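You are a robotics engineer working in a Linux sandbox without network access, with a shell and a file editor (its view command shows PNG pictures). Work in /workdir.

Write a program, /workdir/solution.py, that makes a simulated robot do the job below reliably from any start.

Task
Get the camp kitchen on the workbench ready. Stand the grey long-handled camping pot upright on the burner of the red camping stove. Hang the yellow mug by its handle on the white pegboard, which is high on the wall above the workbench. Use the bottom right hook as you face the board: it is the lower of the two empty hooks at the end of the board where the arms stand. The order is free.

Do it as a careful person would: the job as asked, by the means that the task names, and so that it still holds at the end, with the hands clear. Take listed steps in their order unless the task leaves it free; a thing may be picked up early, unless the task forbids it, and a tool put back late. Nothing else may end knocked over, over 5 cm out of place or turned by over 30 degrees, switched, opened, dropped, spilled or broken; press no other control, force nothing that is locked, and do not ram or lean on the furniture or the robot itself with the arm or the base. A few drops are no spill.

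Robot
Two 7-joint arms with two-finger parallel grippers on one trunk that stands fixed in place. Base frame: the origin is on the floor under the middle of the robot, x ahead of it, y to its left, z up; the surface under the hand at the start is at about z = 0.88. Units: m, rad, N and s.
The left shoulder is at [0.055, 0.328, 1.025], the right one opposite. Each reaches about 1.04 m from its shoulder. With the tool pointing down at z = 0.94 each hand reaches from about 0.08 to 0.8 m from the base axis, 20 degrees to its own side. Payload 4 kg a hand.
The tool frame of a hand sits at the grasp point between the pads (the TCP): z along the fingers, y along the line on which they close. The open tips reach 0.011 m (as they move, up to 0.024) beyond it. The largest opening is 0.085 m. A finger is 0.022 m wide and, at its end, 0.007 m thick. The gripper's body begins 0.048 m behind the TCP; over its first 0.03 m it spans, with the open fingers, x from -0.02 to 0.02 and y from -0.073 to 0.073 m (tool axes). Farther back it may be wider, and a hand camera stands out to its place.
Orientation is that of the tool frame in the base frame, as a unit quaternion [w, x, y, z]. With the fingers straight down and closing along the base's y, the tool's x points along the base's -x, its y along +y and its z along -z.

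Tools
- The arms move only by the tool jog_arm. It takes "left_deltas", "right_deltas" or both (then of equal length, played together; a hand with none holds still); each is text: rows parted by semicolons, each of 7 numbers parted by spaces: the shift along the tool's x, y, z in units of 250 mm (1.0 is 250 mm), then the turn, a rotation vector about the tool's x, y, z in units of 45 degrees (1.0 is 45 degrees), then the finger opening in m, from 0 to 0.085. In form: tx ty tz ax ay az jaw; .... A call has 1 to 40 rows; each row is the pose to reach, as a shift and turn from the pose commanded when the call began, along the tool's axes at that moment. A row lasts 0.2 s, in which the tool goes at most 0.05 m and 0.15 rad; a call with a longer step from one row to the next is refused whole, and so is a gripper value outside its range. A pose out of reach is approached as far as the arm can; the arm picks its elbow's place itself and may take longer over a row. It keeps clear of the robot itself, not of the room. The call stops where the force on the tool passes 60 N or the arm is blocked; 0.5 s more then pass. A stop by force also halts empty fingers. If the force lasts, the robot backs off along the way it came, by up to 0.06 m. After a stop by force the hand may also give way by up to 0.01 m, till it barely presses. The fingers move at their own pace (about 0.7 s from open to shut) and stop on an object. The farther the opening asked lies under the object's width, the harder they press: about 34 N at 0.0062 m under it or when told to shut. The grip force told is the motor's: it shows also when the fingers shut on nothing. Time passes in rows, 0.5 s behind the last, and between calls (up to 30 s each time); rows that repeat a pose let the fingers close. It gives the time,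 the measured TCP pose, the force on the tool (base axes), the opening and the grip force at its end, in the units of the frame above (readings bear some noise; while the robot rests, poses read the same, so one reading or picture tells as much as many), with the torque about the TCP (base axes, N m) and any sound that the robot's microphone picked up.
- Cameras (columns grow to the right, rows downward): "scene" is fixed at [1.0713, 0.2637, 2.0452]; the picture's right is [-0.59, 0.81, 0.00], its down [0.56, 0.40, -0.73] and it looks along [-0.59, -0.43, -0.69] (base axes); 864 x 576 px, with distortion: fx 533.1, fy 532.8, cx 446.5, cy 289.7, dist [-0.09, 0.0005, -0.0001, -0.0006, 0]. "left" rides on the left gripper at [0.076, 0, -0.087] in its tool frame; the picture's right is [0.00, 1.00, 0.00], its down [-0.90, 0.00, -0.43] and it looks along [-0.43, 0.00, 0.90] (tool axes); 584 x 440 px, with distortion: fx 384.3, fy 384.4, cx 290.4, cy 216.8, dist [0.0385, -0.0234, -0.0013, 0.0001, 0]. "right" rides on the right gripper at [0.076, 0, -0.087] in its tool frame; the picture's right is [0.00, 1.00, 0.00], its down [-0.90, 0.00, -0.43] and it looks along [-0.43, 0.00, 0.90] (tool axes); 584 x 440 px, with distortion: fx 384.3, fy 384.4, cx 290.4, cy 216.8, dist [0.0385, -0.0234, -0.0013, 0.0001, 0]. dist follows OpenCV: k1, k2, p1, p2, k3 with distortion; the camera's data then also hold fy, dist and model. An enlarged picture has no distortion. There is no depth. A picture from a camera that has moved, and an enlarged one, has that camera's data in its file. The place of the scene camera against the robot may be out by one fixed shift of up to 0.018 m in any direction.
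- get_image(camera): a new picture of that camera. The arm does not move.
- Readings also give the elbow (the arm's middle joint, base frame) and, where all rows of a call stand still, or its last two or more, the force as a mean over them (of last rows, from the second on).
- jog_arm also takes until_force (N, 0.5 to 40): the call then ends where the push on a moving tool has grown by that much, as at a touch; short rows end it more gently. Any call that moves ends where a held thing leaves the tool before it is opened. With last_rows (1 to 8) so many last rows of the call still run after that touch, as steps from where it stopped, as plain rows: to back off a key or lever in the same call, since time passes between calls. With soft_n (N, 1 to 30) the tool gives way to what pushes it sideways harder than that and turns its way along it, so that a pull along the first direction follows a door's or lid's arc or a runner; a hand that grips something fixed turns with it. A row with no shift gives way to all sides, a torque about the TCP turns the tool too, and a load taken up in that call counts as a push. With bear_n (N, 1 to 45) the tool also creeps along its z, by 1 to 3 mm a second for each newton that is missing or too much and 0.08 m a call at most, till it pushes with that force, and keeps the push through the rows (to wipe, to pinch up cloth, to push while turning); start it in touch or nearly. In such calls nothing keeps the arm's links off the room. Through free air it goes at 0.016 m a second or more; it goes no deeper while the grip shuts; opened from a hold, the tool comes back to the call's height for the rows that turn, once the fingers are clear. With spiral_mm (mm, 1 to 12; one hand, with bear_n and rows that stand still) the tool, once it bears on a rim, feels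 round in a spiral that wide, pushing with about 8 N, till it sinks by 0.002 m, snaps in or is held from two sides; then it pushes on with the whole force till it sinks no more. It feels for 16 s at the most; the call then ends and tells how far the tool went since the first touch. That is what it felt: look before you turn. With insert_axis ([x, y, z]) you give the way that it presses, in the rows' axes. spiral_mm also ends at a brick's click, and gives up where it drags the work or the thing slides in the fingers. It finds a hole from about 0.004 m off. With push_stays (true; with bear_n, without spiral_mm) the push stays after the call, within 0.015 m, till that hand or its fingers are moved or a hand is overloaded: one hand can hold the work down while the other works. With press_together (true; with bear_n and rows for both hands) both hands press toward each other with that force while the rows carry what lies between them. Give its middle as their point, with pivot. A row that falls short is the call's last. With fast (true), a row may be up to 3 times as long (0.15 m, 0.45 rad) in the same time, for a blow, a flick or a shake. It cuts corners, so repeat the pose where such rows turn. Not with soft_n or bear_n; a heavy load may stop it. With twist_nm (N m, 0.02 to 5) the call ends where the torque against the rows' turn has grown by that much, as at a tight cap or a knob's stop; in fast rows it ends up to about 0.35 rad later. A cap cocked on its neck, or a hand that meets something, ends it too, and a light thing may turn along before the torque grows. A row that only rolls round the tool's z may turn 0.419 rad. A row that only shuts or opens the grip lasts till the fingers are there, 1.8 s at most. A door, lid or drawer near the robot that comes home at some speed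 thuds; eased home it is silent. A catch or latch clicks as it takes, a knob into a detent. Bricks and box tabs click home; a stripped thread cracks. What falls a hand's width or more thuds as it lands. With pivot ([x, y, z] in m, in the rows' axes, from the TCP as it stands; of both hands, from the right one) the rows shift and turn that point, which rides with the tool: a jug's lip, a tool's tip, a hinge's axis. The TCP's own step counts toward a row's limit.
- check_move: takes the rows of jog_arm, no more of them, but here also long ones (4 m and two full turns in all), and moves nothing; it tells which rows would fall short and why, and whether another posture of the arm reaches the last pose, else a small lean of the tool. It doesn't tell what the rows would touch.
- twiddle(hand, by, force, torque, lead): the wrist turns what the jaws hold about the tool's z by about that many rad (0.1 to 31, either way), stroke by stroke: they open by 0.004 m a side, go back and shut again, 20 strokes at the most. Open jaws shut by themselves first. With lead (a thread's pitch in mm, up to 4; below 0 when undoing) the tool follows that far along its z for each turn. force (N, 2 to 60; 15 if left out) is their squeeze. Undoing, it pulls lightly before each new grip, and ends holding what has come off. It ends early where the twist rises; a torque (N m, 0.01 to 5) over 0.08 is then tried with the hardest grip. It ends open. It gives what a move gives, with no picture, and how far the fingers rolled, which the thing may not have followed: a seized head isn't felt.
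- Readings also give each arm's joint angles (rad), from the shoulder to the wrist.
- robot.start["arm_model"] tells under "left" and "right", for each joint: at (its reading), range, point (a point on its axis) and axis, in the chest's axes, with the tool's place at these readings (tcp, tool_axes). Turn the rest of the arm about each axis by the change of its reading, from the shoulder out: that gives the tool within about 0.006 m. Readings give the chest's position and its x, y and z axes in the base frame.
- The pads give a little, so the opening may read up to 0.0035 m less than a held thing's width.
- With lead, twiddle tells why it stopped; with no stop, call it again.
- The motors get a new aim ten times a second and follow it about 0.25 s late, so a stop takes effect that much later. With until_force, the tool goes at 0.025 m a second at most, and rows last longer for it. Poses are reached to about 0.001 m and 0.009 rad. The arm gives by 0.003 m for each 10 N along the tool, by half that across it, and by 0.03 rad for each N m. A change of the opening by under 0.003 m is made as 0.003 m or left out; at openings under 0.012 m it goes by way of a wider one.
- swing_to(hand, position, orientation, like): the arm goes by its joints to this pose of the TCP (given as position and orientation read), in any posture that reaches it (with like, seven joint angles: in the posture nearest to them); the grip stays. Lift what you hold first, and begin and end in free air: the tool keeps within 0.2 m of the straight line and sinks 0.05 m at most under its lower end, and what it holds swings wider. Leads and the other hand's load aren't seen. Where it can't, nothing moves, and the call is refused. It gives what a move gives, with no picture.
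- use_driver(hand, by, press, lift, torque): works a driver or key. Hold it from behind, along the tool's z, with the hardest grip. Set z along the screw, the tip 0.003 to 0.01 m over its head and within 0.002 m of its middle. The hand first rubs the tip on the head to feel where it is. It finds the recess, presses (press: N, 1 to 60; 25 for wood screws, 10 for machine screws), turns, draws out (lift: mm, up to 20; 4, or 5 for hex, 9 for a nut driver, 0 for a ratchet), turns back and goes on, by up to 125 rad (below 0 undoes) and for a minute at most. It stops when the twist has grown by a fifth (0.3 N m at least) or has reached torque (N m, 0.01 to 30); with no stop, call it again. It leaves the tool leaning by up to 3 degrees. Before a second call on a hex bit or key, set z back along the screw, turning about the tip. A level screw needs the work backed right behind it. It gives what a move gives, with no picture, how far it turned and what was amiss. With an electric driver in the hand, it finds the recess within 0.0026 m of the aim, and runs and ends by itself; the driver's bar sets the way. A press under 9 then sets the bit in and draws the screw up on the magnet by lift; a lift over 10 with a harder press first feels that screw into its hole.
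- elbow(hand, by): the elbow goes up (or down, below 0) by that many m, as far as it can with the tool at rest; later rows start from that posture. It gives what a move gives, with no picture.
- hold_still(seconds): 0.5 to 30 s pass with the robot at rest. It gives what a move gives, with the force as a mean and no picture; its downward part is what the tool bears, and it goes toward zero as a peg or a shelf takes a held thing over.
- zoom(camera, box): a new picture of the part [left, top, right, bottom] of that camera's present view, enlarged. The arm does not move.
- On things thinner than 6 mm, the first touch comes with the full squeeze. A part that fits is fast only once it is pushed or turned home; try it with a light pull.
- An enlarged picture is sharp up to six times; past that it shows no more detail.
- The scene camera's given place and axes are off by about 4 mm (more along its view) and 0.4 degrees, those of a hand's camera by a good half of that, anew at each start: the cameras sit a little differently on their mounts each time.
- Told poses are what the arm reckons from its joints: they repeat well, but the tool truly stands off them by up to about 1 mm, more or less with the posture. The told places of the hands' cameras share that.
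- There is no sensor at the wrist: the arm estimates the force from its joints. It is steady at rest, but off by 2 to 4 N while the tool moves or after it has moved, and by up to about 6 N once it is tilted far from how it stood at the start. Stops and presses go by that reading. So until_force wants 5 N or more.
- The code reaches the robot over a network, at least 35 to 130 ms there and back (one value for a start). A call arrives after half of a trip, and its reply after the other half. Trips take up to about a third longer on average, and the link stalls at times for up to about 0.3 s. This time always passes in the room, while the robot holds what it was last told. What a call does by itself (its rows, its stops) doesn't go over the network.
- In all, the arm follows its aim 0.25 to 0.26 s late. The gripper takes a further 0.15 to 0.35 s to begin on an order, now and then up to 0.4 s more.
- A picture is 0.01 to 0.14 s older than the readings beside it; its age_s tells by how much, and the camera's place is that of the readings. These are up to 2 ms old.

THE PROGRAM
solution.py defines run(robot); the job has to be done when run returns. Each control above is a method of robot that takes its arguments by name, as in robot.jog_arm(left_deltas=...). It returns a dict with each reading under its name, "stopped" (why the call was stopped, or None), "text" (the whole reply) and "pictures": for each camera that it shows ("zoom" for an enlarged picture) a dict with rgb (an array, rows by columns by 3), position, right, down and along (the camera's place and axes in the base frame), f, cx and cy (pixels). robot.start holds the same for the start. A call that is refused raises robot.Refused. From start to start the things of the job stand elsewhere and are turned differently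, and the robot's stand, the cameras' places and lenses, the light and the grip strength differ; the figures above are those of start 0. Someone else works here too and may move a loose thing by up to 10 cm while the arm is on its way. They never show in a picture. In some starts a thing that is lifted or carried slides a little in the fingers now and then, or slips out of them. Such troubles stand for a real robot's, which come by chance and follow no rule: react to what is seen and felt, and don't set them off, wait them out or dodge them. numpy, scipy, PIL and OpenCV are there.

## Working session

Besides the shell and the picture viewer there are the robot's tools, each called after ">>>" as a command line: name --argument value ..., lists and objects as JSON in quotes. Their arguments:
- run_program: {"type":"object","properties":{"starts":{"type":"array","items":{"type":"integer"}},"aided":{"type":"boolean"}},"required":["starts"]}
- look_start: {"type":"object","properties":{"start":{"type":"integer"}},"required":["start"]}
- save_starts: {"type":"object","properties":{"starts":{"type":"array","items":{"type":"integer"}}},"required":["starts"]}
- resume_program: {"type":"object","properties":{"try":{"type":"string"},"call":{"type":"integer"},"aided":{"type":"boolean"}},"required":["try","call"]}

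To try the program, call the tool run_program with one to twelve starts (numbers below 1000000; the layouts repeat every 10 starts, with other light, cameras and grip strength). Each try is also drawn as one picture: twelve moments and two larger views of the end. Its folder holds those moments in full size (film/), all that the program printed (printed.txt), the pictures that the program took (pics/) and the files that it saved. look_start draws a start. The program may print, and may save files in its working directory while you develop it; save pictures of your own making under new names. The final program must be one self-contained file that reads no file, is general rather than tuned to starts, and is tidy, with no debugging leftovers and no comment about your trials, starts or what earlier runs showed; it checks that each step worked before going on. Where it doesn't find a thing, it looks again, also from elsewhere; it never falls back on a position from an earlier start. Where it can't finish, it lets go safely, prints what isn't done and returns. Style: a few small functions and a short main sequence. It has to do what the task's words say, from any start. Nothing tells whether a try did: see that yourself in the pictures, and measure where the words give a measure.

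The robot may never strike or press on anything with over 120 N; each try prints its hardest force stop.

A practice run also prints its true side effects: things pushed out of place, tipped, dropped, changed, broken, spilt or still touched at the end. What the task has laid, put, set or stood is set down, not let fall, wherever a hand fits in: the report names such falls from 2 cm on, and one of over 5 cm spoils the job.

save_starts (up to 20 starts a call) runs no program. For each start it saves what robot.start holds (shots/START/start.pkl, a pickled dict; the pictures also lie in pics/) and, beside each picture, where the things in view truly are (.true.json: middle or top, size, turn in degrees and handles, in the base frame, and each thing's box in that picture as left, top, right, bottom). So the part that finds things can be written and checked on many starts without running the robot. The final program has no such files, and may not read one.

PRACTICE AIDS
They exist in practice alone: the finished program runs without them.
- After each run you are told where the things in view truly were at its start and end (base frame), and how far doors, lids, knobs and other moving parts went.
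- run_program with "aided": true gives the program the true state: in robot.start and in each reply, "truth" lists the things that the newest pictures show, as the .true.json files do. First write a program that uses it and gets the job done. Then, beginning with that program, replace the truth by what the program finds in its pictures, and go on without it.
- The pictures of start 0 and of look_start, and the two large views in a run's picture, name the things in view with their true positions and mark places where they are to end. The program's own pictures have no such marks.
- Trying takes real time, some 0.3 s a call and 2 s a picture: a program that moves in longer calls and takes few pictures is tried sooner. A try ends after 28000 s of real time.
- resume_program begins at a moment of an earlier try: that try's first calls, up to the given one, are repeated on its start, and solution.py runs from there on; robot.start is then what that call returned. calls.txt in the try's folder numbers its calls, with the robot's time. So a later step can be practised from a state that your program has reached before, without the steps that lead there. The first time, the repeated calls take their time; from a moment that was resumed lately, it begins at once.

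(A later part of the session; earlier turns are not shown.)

View /workdir/dev/m0.png

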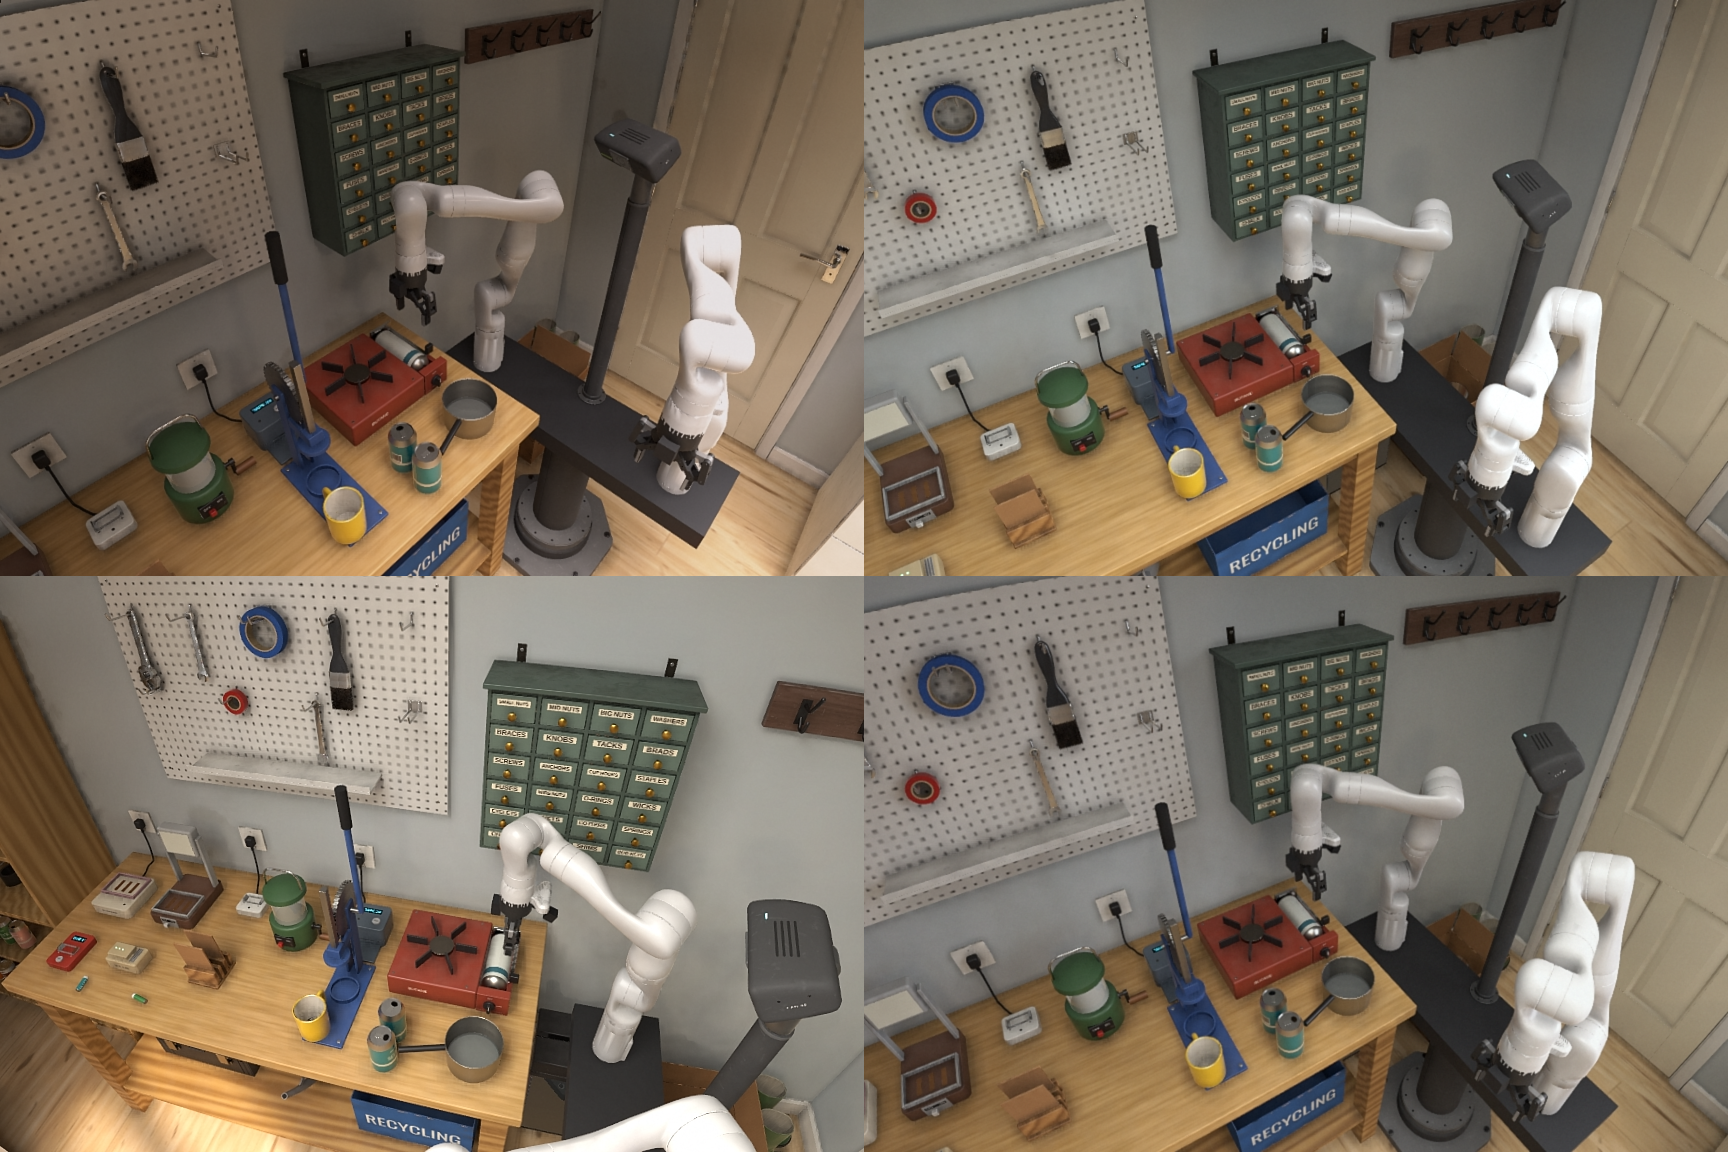

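View /workdir/dev/m1.png

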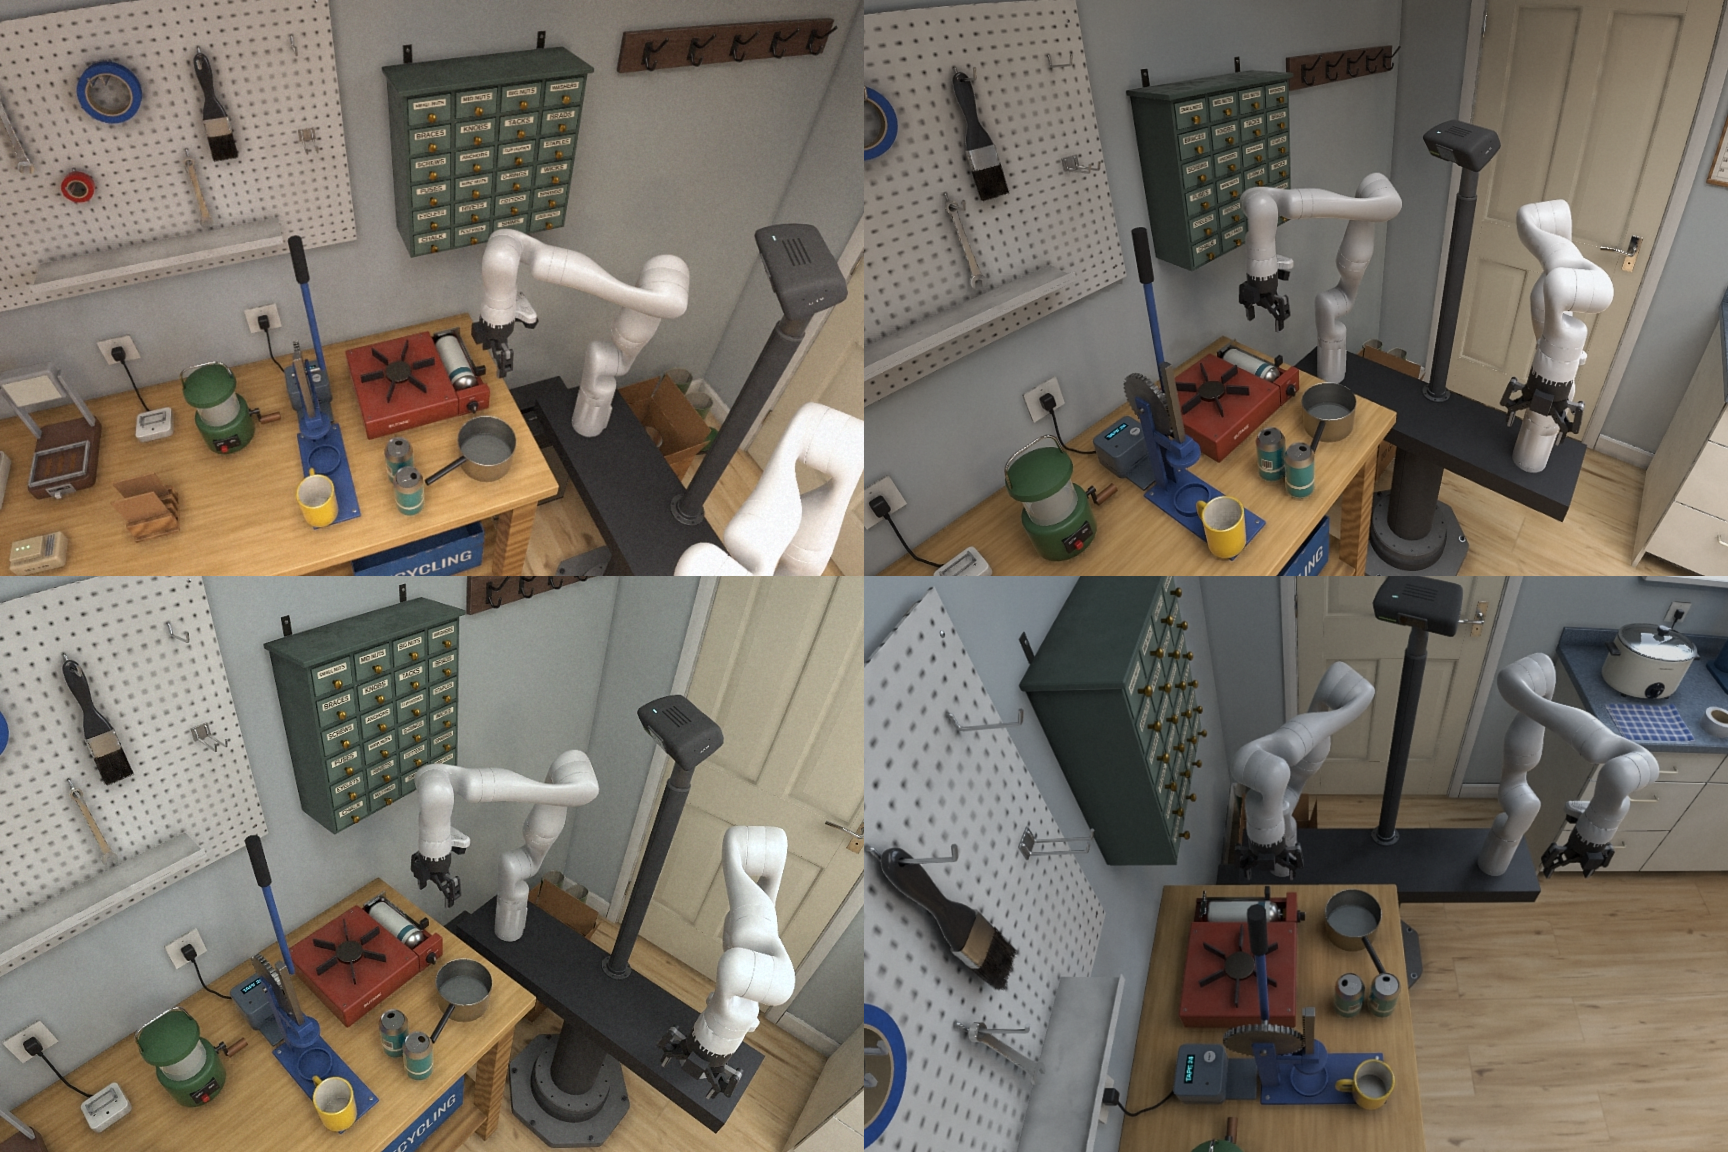

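View /workdir/dev/m2.png

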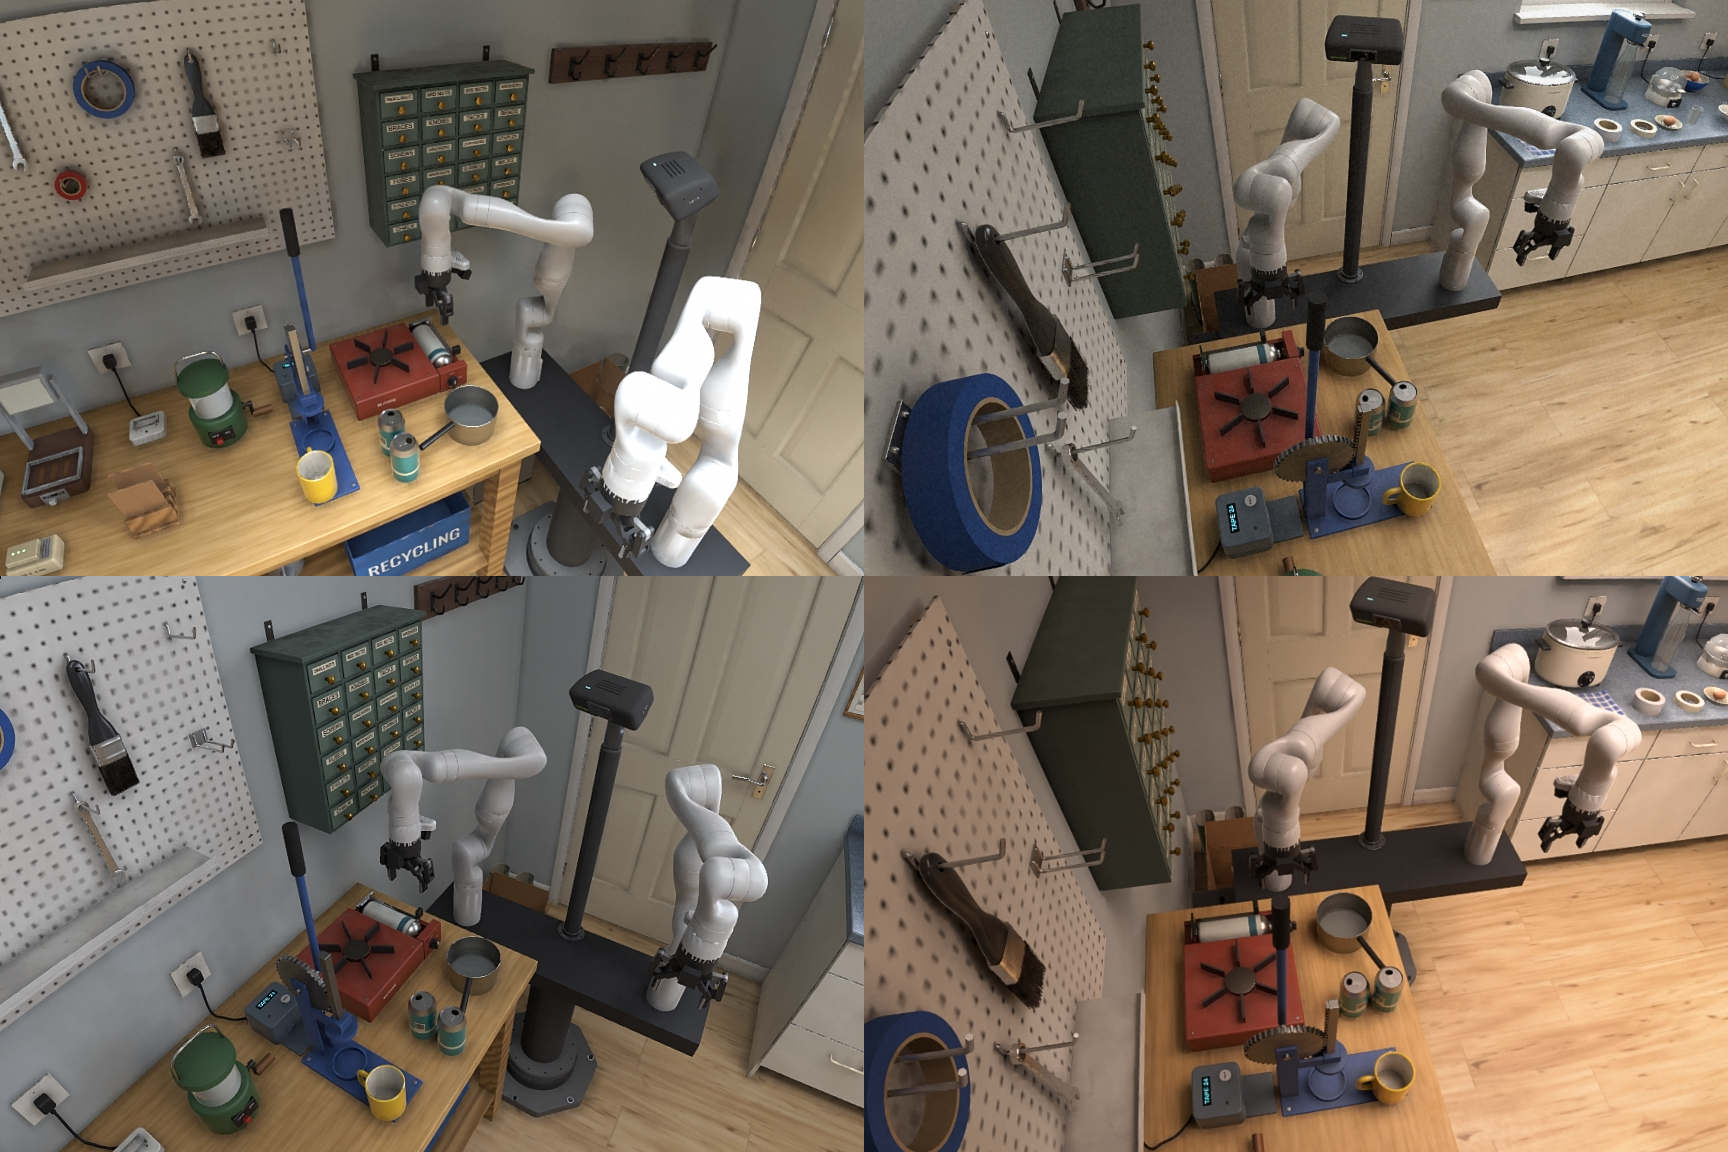

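```bash
cd /workdir; cat > dev/lib.py <<'EOF'
import pickle
import numpy as np
import cv2
from scipy.spatial.transform import Rotation as Rot

def unit(v):
    v = np.asarray(v, float)
    return v / np.linalg.norm(v)

def frame(z, x):
    z = unit(z); x = unit(np.asarray(x, float) - np.dot(x, z) * z)
    return np.column_stack([x, np.cross(z, x), z])

CAM_AT = np.array([0.076, 0, -0.087])
CAM_R = frame([-0.43, 0, 0.90], [0, 1, 0])   # columns right, down, along in tool axes

def look_pose(eye, target, up):
    along = unit(np.asarray(target, float) - eye)
    right = unit(np.cross(along, up))
    R = frame(along, right) @ CAM_R.T
    return np.asarray(eye) - R @ CAM_AT, R

class Arm:
    def __init__(s, robot, side='right'):
        s.robot, s.side, s.last = robot, side, robot.start
        s.jaw = s.last[side + '_width']
        s.jaw = min(s.jaw, 0.085)
        s.n = 0
    def pose(s):
        w, x, y, z = s.last[s.side + '_orientation']
        return np.array(s.last[s.side + '_position']), Rot.from_quat([x, y, z, w]).as_matrix()
    def rows(s, p, R, step=0.04, turn=0.12, jaw=None):
        p0, R0 = s.pose()
        if jaw is not None: s.jaw = jaw
        d = R0.T @ (np.asarray(p) - p0); r = Rot.from_matrix(R0.T @ R).as_rotvec()
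        n = int(max(1, np.ceil(np.linalg.norm(d) / step), np.ceil(np.linalg.norm(r) / turn)))
        return [' '.join('%.5f' % v for v in [*(d * k / n / 0.25), *(r * k / n / (np.pi / 4)), s.jaw]) for k in range(1, n + 1)]
    def go(s, p, R=None, step=0.04, turn=0.12, jaw=None, **kw):
        if R is None: R = s.pose()[1]
        while True:
            rows = s.rows(p, R, step, turn, jaw)
            s.last = s.robot.jog_arm(**{s.side + '_deltas': ';'.join(rows[:40])}, **kw)
            if len(rows) <= 40 or s.last['stopped']: break
        q, Q = s.pose()
        print('go', np.round(p, 3), 'err', np.round(q - p, 4), 'ang %.3f' % Rot.from_matrix(Q.T @ R).magnitude(), 'stop', s.last['stopped'], 'elbow', s.last[s.side + '_elbow'], 'q', s.last[s.side + '_joint angles'], 'F', s.last[s.side + '_contact_force'], 'w', s.last[s.side + '_width'], 'pics', list(s.last.get('pictures', {})))
        return s.last
    def snap(s, name, cam=None, box=None):
        cam = cam or s.side
        r = s.robot.get_image(camera=cam) if box is None else s.robot.zoom(camera=cam, box=[int(b) for b in box])
        pic = r['pictures'][cam if box is None else 'zoom']
        pickle.dump(pic, open(name + '.pkl', 'wb'))
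        cv2.imwrite(name + '.png', pic['rgb'][..., ::-1])
        return pic

def project(pic, P):
    Q = (np.asarray(P, float) - pic['position']) @ np.column_stack([pic['right'], pic['down'], pic['along']])
    x, y = Q[..., 0] / Q[..., 2], Q[..., 1] / Q[..., 2]
    k1, k2, p1, p2, k3 = pic.get('dist', np.zeros(5))
    r2 = x * x + y * y
    g = 1 + r2 * (k1 + r2 * (k2 + r2 * k3))
    u = x * g + 2 * p1 * x * y + p2 * (r2 + 2 * x * x)
    v = y * g + p1 * (r2 + 2 * y * y) + 2 * p2 * x * y
    return np.stack([pic['f'] * u + pic['cx'], pic.get('fy', pic['f']) * v + pic['cy']], -1)
EOF
cat > dev/e1.py <<'EOF'
def run(robot):
    a = Arm(robot)
    sc = robot.start['pictures']['scene']
    hook = np.array([0.632, -0.571, 1.553]); mug = np.array([0.78, -0.139, 0.936]); pot = np.array([0.424, -0.12, 0.923])
    for n, P in (('hook', hook), ('mug', mug), ('pot', pot)):
        u, v = project(sc, P)
        pic = a.snap('z_' + n, 'scene', [u - 72, v - 48, u + 72, v + 48])
        print({k: (v if k != 'rgb' else v.shape) for k, v in pic.items()})
    r = a.go([0.40, -0.25, 1.25])
    print(r['text'])
    a.go(*look_pose(np.array([0.38, -0.15, 1.32]), pot, [-1, 0, 0]))
    a.snap('h_pot')
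    a.go(*look_pose(np.array([0.55, -0.12, 1.25]), mug, [-1, 0, 0]))
    pic = a.snap('h_mug')
    u, v = project(pic, mug)
    pic = a.snap('hz_mug', box=[u - 100, v - 75, u + 100, v + 75])
    print({k: (v if k != 'rgb' else v.shape) for k, v in pic.items()})
    a.go(*look_pose(np.array([0.42, -0.2, 1.35]), [0.8, -0.25, 1.2], [0, 0, -1]))
    a.snap('h_fwd')
    a.go(*look_pose(np.array([0.46, -0.33, 1.45]), hook, [0, 0, -1]))
    pic = a.snap('h_hook')
    u, v = project(pic, hook)
    pic = a.snap('hz_hook', box=[u - 100, v - 75, u + 100, v + 75])
    a.snap('s_end', 'scene')
EOF
cat dev/lib.py dev/e1.py > solution.py
```

```text
(no output)
```

>>> run_program --starts '[8]'

```text
start 8: the program ran to its end; ended at 10 s after 15 calls; force stops 0; side effects: none; picture: runs/002_start8/film.png
truly, at the start (base frame, m): camping pot middle [0.424, -0.12, 0.923], turned 110.0 degrees; butane table stove trivet top [0.515, -0.41, 0.983], turned 180.0 degrees; mug middle [0.78, -0.139, 0.936], turned -90.0 degrees; bottom right pegboard hook top [0.632, -0.571, 1.553], turned 180.0 degrees; butane table stove knob middle [0.355, -0.271, 0.918], turned to 0.0 degrees (shut 0.0, open 180.0); butane canister middle [0.353, -0.41, 0.922], turned 180.0 degrees; butane table stove canister lock middle [0.333, -0.472, 0.936], slid to 0.0 (shut 0.0, open 0.016); butane table stove middle [0.47, -0.41, 0.931], turned 180.0 degrees; chalk drawer middle [0.384, -0.562, 1.278], slid to 0.0 (shut 0.0, open 0.105); felt pads drawer middle [0.281, -0.562, 1.278], slid to 0.0 (shut 0.0, open 0.105); eyelets drawer middle [0.384, -0.562, 1.346], slid to 0.0 (shut 0.0, open 0.105); rivets drawer middle [0.281, -0.562, 1.346], slid to 0.0 (shut 0.0, open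 0.105); empty seltzer can middle [0.58, -0.16, 0.941], turned -20.0 degrees; shims drawer middle [0.178, -0.562, 1.278], slid to 0.0 (shut 0.0, open 0.105); fuses drawer middle [0.384, -0.562, 1.414], slid to 0.0 (shut 0.0, open 0.105); cotters drawer middle [0.178, -0.562, 1.346], slid to 0.0 (shut 0.0, open 0.105)
truly, at the end (base frame, m): camping pot middle [0.424, -0.12, 0.923], turned 110.0 degrees; butane table stove trivet top [0.515, -0.41, 0.983], turned 180.0 degrees; mug middle [0.78, -0.139, 0.936], turned -90.0 degrees; bottom right pegboard hook top [0.632, -0.571, 1.553], turned 180.0 degrees; screws drawer middle [0.384, -0.562, 1.482], slid to 0.0 (shut 0.0, open 0.105); braces drawer middle [0.384, -0.562, 1.55], slid to 0.0 (shut 0.0, open 0.105); fuses drawer middle [0.384, -0.562, 1.414], slid to 0.0 (shut 0.0, open 0.105); small nuts drawer middle [0.384, -0.562, 1.618], slid to 0.0 (shut 0.0, open 0.105); eyelets drawer middle [0.384, -0.562, 1.346], slid to 0.0 (shut 0.0, open 0.105); anchors drawer middle [0.281, -0.562, 1.482], slid to 0.0 (shut 0.0, open 0.105); knobs drawer middle [0.281, -0.562, 1.55], slid to 0.0 (shut 0.0, open 0.105); wire nuts drawer middle [0.281, -0.562, 1.414], slid to 0.0 (shut 0.0, open 0.105); mid nuts drawer middle [0.281, -0.562, 1.618], slid to 0.0 (shut 0.0, open 0.105); chalk drawer middle [0.384, -0.562, 1.278], slid to 0.0 (shut 0.0, open 0.105); rivets drawer middle [0.281, -0.562, 1.346], slid to 0.0 (shut 0.0, open 0.105); felt pads drawer middle [0.281, -0.562, 1.278], slid to 0.0 (shut 0.0, open 0.105)
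truly, parts that move: butane table stove knob turns from 0 (shut) to 180 (open) degrees: 0 at the start, 0 to 0 on the way, 0 at the end; butane table stove canister lock slides from 0 (shut) to 16 (open) mm: 0 at the start, 0 to 0 on the way, 0 at the end; chalk drawer slides from 0 (shut) to 105 (open) mm: 0 at the start, 0 to 0 on the way, 0 at the end; felt pads drawer slides from 0 (shut) to 105 (open) mm: 0 at the start, 0 to 0 on the way, 0 at the end; eyelets drawer slides from 0 (shut) to 105 (open) mm: 0 at the start, 0 to 0 on the way, 0 at the end; rivets drawer slides from 0 (shut) to 105 (open) mm: 0 at the start, 0 to 0 on the way, 0 at the end; shims drawer slides from 0 (shut) to 105 (open) mm: 0 at the start, 0 to 0 on the way, 0 at the end; fuses drawer slides from 0 (shut) to 105 (open) mm: 0 at the start, 0 to 0 on the way, 0 at the end
0.    ]), 'down': array([ 0.8027, -0.0051, -0.5963]), 'along': array([-0.5963,  0.0038, -0.8027]), 'f': 3113.2, 'cx': 131.5, 'cy': -938.3, 'age_s': 0.083, 'rgb': (576, 864, 3)}
{'position': array([ 1.0997, -0.2505,  2.1166]), 'right': array([0.0063, 1.    , 0.    ]), 'down': array([ 0.8027, -0.0051, -0.5963]), 'along': array([-0.5963,  0.0038, -0.8027]), 'f': 3265.4, 'cx': 129.0, 'cy': -115.0, 'age_s': 0.059, 'rgb': (576, 864, 3)}
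go [ 0.4  -0.25  1.25] err [-0.0001  0.0001  0.0005] ang 0.006 stop None elbow [0.1268, -0.1881, 1.4159] q [-2.091, -0.365, -1.641, 1.023, -0.414, 2.054, -2.897] F [0.3, -0.4, -0.3] w 0.0852 pics []
time_s: 1.9
left_position: [0.3736, 0.3355, 1.1298]
left_orientation: [0.001, 0.001, 1.0, -0.001]
left_contact_force: [0.1, 0.0, -0.3]
left_ft_torque: [-0.09, 0.0, -0.02]
left_width: 0.0852
left_gripper_force: 0.1
left_joint angles: [-1.859, -0.253, -1.454, 1.567, -0.255, 1.604, -2.74]
left_elbow: [0.081, 0.22, 1.43]
right_position: [0.3999, -0.2499, 1.2505]
right_orientation: [0.0, 0.0, 1.0, -0.001]
right_contact_force: [0.3, -0.4, -0.3]
right_ft_torque: [-0.11, -0.19, -0.02]
right_width: 0.0852
right_gripper_force: 0.1
right_joint angles: [-2.091, -0.365, -1.641, 1.023, -0.414, 2.054, -2.897]
right_elbow: [0.1268, -0.1881, 1.4159]
right joints allow a turn about the tool's z of: [0.175, -6.283]
chest position: [-0.0001, -0.0, 1.0249]
chest axes: [[1.0, 0.0, 0.0], [0.0, 1.0, 0.0], [0.0, 0.0, 1.0]]
go [ 0.423 -0.142  1.213] err [-0.0188 -0.0813  0.0274] ang 0.285 stop None elbow [0.135, -0.213, 1.422] q [-2.241, -0.321, -2.011, 0.988, -0.332, 2.051, -3.063] F [0.0, 0.4, -0.2] w 0.0852 pics []
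go [ 0.641 -0.124  1.179] err [-0.0606 -0.0259  0.0135] ang 0.061 stop None elbow [0.279, -0.1289, 1.3229] q [-2.442, -0.768, -1.625, 0.597, -0.981, 2.047, -3.065] F [-1.1, -0.5, -0.5] w 0.0852 pics []
{'position': array([ 0.4944, -0.1484,  1.2688]), 'right': array([-0.0063,  0.9994, -0.0346]), 'down': array([0.8388, 0.0241, 0.544 ]), 'along': array([ 0.5445, -0.0257, -0.8384]), 'f': 1125.4, 'cx': 243.7, 'cy': 71.9, 'age_s': 0.025, 'rgb': (443, 584, 3)}
go [ 0.534 -0.215  1.338] err [-0.0004  0.0007  0.0008] ang 0.004 stop None elbow [0.088, -0.0999, 1.376] q [-1.728, -0.571, -1.018, 1.138, -0.792, 1.491, -2.941] F [-0.6, -1.5, -1.9] w 0.0852 pics []
go [ 0.515 -0.407  1.516] err [-0.001   0.     -0.0001] ang 0.006 stop None elbow [0.301, -0.069, 1.2499] q [-2.332, -1.002, -0.281, 1.148, -1.243, 1.405, -3.063] F [0.7, 1.0, -1.2] w 0.0852 pics []
```

```bash
cd /workdir; ls runs/002_start8 runs/002_start8/*/; cat runs/002_start8/calls.txt | cut -c1-150; cat > dev/mont.py <<'EOF'
import sys
from PIL import Image
out,cols,w=sys.argv[1],int(sys.argv[2]),int(sys.argv[3])
ims=[Image.open(f).convert('RGB') for f in sys.argv[4:]]
ims=[i.resize((w,int(i.height*w/i.width)),Image.LANCZOS) for i in ims]
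h=max(i.height for i in ims)
M=Image.new('RGB',(w*cols,h*((len(ims)+cols-1)//cols)))
for k,i in enumerate(ims): M.paste(i,((k%cols)*w,(k//cols)*h))
M.save(out)
EOF
cd runs/002_start8; python3 ../../dev/mont.py ../../dev/a.png 3 584 z_hook.png z_mug.png z_pot.png h_pot.png h_mug.png hz_mug.png h_fwd.png h_hook.png hz_hook.png
```

```text
runs/002_start8:
calls.txt
film
film.png
h_fwd.pkl
h_fwd.png
h_hook.pkl
h_hook.png
h_mug.pkl
h_mug.png
h_pot.pkl
h_pot.png
hz_hook.pkl
hz_hook.png
hz_mug.pkl
hz_mug.png
pics
printed.txt
s_end.pkl
s_end.png
solution.py
z_hook.pkl
z_hook.png
z_mug.pkl
z_mug.png
z_pot.pkl
z_pot.png

runs/002_start8/film/:
00_0s.png
01_0s.png
02_5s.png
03_5s.png
04_5s.png
05_5s.png
06_10s.png
07_10s.png
08_10s.png
09_10s.png
10_10s.png
11_10s.png

runs/002_start8/pics/:
000_left.json
000_left.png
000_right.json
000_right.png
000_scene.json
000_scene.png
001_zoom.json
001_zoom.png
002_zoom.json
002_zoom.png
003_zoom.json
003_zoom.png
006_right.json
006_right.png
009_right.json
009_right.png
010_zoom.json
010_zoom.png
012_right.json
012_right.png
014_right.json
014_right.png
015_zoom.json
015_zoom.png
016_scene.json
016_scene.png
1 0.1 s zoom
2 0.2 s zoom
3 0.3 s zoom
4 1.9 s jog_arm
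5 3.3 s jog_arm
6 3.3 s get_image
7 5.4 s jog_arm
8 5.5 s get_image
9 5.5 s zoom
10 7.3 s jog_arm
11 7.4 s get_image
12 9.8 s jog_arm
13 9.8 s get_image
14 9.9 s zoom
15 10.0 s get_image
```

View /workdir/dev/a.png

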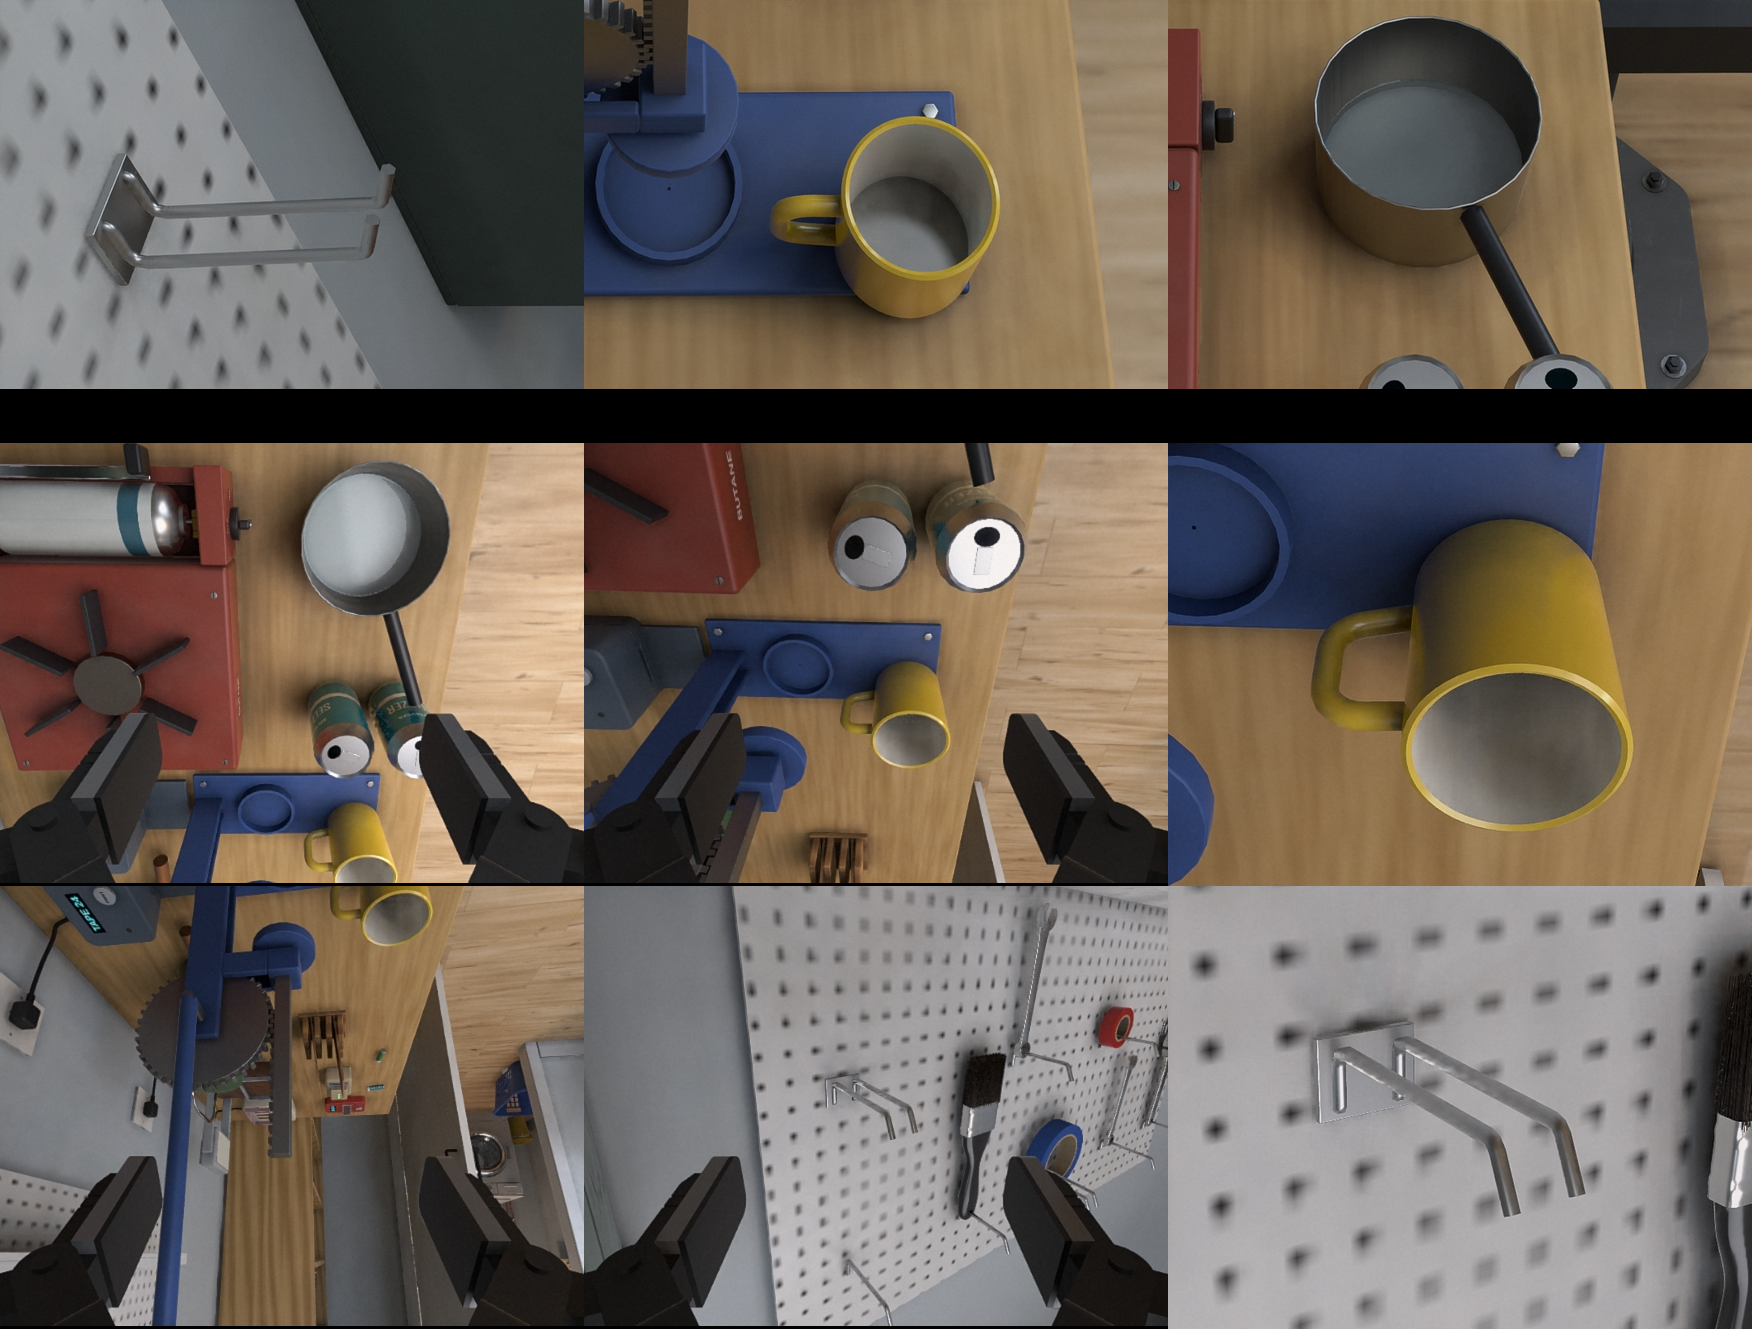

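```bash
cd /workdir; cat > dev/grid.py <<'EOF'
import sys,cv2
im=cv2.imread(sys.argv[1]); s=float(sys.argv[3]) if len(sys.argv)>3 else 2
im=cv2.resize(im,None,fx=s,fy=s,interpolation=cv2.INTER_CUBIC)
for x in range(0,int(im.shape[1]/s),50):
    cv2.line(im,(int(x*s),0),(int(x*s),8),(0,0,255),1); cv2.putText(im,str(x),(int(x*s)+2,20),0,0.4,(0,0,255),1)
for y in range(0,int(im.shape[0]/s),50):
    cv2.line(im,(0,int(y*s)),(8,int(y*s)),(0,0,255),1); cv2.putText(im,str(y),(10,int(y*s)+4),0,0.4,(0,0,255),1)
cv2.imwrite(sys.argv[2],im)
EOF
python3 dev/grid.py runs/002_start8/hz_hook.png dev/a.png 2;  python3 dev/grid.py runs/002_start8/hz_mug.png dev/b.png 2
```

```text
(no output)
```

View /workdir/runs/002_start8/z_hook.png

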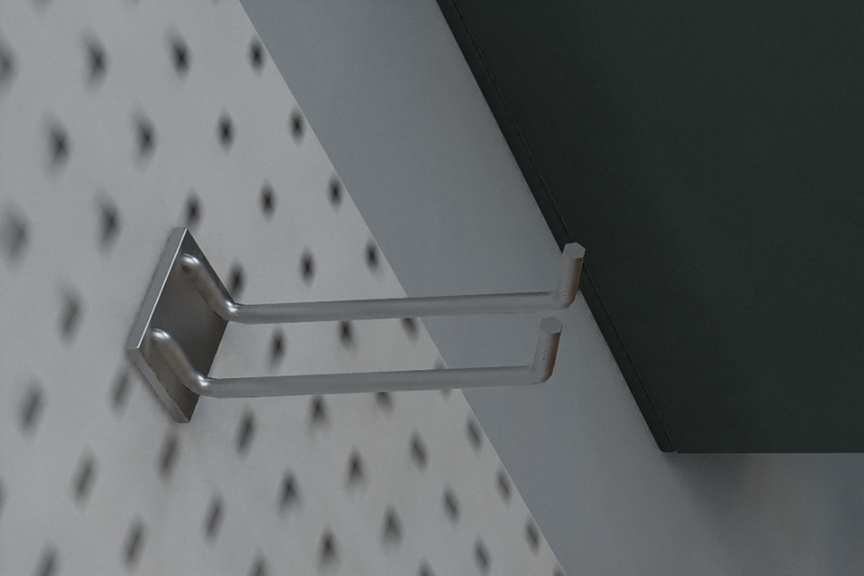

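View /workdir/dev/a.png

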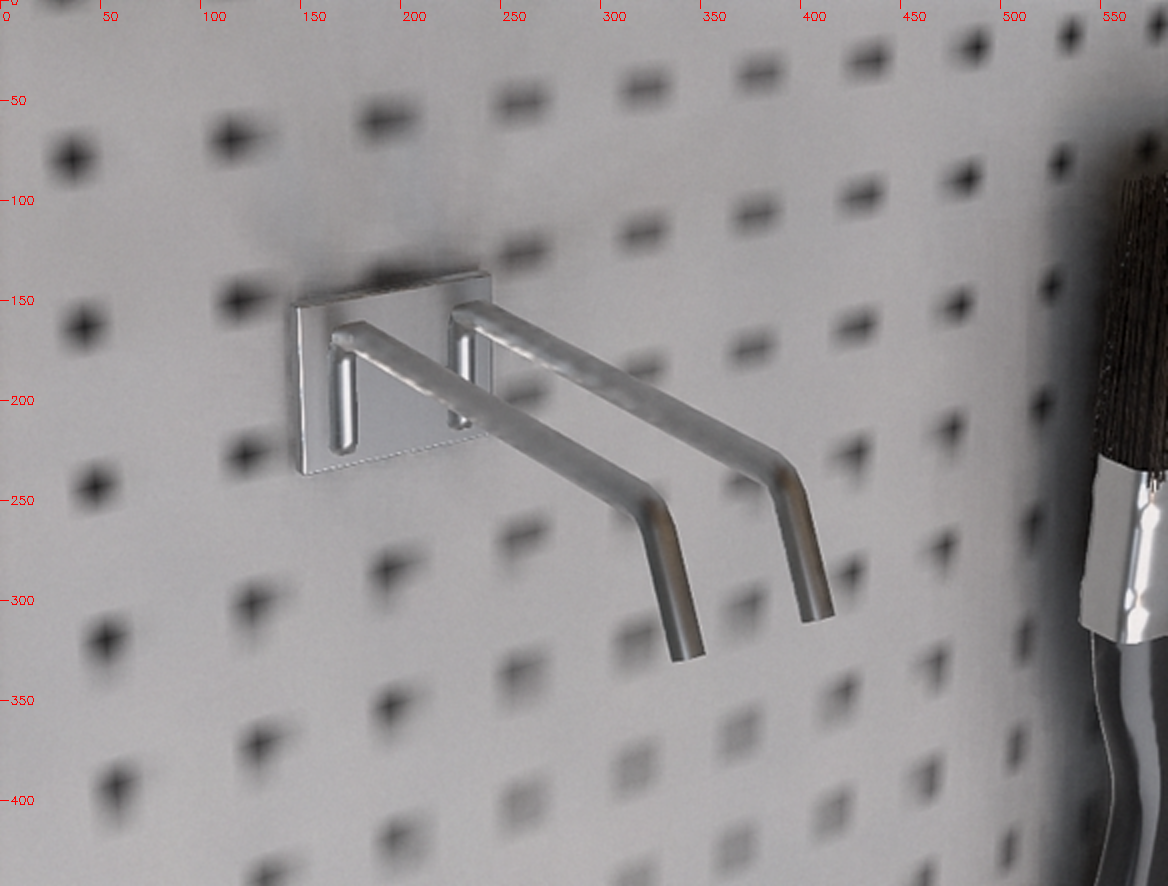

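View /workdir/dev/b.png

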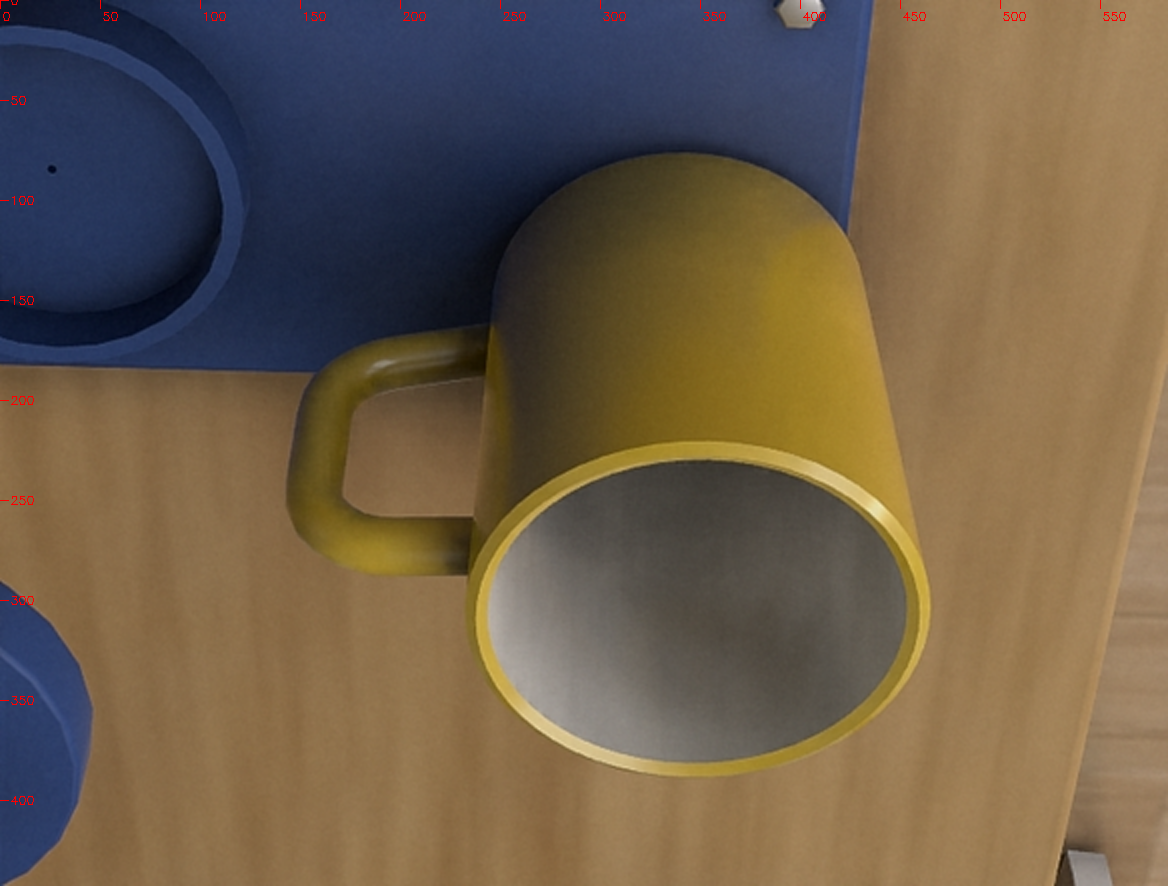

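```bash
cd /workdir; cat > dev/tri.py <<'EOF'
exec(open('dev/lib.py').read())
np.set_printoptions(precision=4,suppress=True)
def ray(p,uv): return unit(p['right']*(uv[0]-p['cx'])/p['f']+p['down']*(uv[1]-p['cy'])/p['f']+p['along'])
def onplane(p,uv,ax,val):
    d=ray(p,uv); return p['position']+d*(val-p['position'][ax])/d[ax]
def tri(*a):
    A=np.zeros((3,3));b=np.zeros(3)
    for p,uv in a:
        d=ray(p,uv);M=np.eye(3)-np.outer(d,d);A+=M;b+=M@p['position']
    X=np.linalg.solve(A,b); return X,[np.linalg.norm(np.cross(X-p['position'],ray(p,uv))) for p,uv in a]
L=lambda n:pickle.load(open(f'runs/002_start8/{n}.pkl','rb'))
s,h,m=L('z_hook'),L('hz_hook'),L('hz_mug')
pts={'near top':((188,261),(345/2,450/2)),'near root':((232,313),(345/2,335/2)),'near bend':((565,299),(650/2,508/2)),'near tip':((574,250),(689/2,657/2)),
'far top':((158,335),(461/2,425/2)),'far root':((203,386),(463/2,313/2)),'far bend':((541,374),(783/2,470/2)),'far tip':((551,325),(818/2,619/2))}
for k,(a,b) in pts.items():
    x=0.632+(-0.0127 if 'near' in k else 0.0127)
    print(k,*tri((s,a),(h,b)), onplane(h,b,0,x),onplane(s,a,0,x))
print('mug')
for k,uv in {'hole low in':(486,377),'hole low out':(362,400),'hole up out':(343,500),'hole up in':(473,517),'outer':(287,490),'top':(420,575),'bottom':(420,333)}.items():
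    print(k,onplane(m,np.array(uv)/2,0,0.78)-[0.78,-0.1195,0.888])
for uv in [(468,610),(489,610),(905,610),(930,610),(700,442),(700,461),(700,762),(700,776)]: print(onplane(m,np.array(uv)/2,2,0.983))
EOF
python3 dev/tri.py
```

```text
near top [ 0.6281 -0.6279  1.5666] [np.float64(0.003525745806272325), np.float64(0.0035257458062718998)] [ 0.6193 -0.617   1.5645] [ 0.6193 -0.6365  1.5508]
near root [ 0.6278 -0.6259  1.547 ] [np.float64(0.003505064805661298), np.float64(0.003505064805660997)] [ 0.6193 -0.6158  1.5458] [ 0.6193 -0.6341  1.5313]
near bend [ 0.6272 -0.546   1.5509] [np.float64(0.003484898777016623), np.float64(0.0034848987770171704)] [ 0.6193 -0.5395  1.5499] [ 0.6193 -0.5518  1.536 ]
near tip [ 0.6275 -0.5378  1.569 ] [np.float64(0.003417110869686038), np.float64(0.0034171108696857797)] [ 0.6193 -0.531   1.5671] [ 0.6193 -0.5438  1.5542]
far top [ 0.6502 -0.628   1.5667] [np.float64(0.003568074237141433), np.float64(0.0035680742371413114)] [ 0.6447 -0.6238  1.5673] [ 0.6447 -0.6342  1.5543]
far root [ 0.6498 -0.6262  1.5472] [np.float64(0.00351402364418995), np.float64(0.0035140236441902504)] [ 0.6447 -0.6227  1.5481] [ 0.6447 -0.6318  1.535 ]
far bend [ 0.65   -0.5464  1.5508] [np.float64(0.003283905051282928), np.float64(0.003283905051282881)] [ 0.6447 -0.5438  1.5513] [ 0.6447 -0.5505  1.539 ]
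far tip [ 0.65   -0.538   1.5693] [np.float64(0.0035979827743617705), np.float64(0.0035979827743617587)] [ 0.6447 -0.5357  1.57  ] [ 0.6447 -0.5422  1.5573]
mug
hole low in [ 0.     -0.0397  0.0271]
hole low out [ 0.     -0.064   0.0353]
hole up out [ 0.     -0.0651  0.0647]
hole up in [ 0.     -0.0406  0.0683]
outer [ 0.     -0.0759  0.0623]
top [ 0.     -0.0496  0.084 ]
bottom [ 0.     -0.0538  0.0133]
[ 0.7774 -0.16    0.983 ]
[ 0.7772 -0.1563  0.983 ]
[ 0.7743 -0.0841  0.983 ]
[ 0.7741 -0.0798  0.983 ]
[ 0.7377 -0.1217  0.983 ]
[ 0.7418 -0.1215  0.983 ]
[ 0.8141 -0.1173  0.983 ]
[ 0.8178 -0.1171  0.983 ]
```

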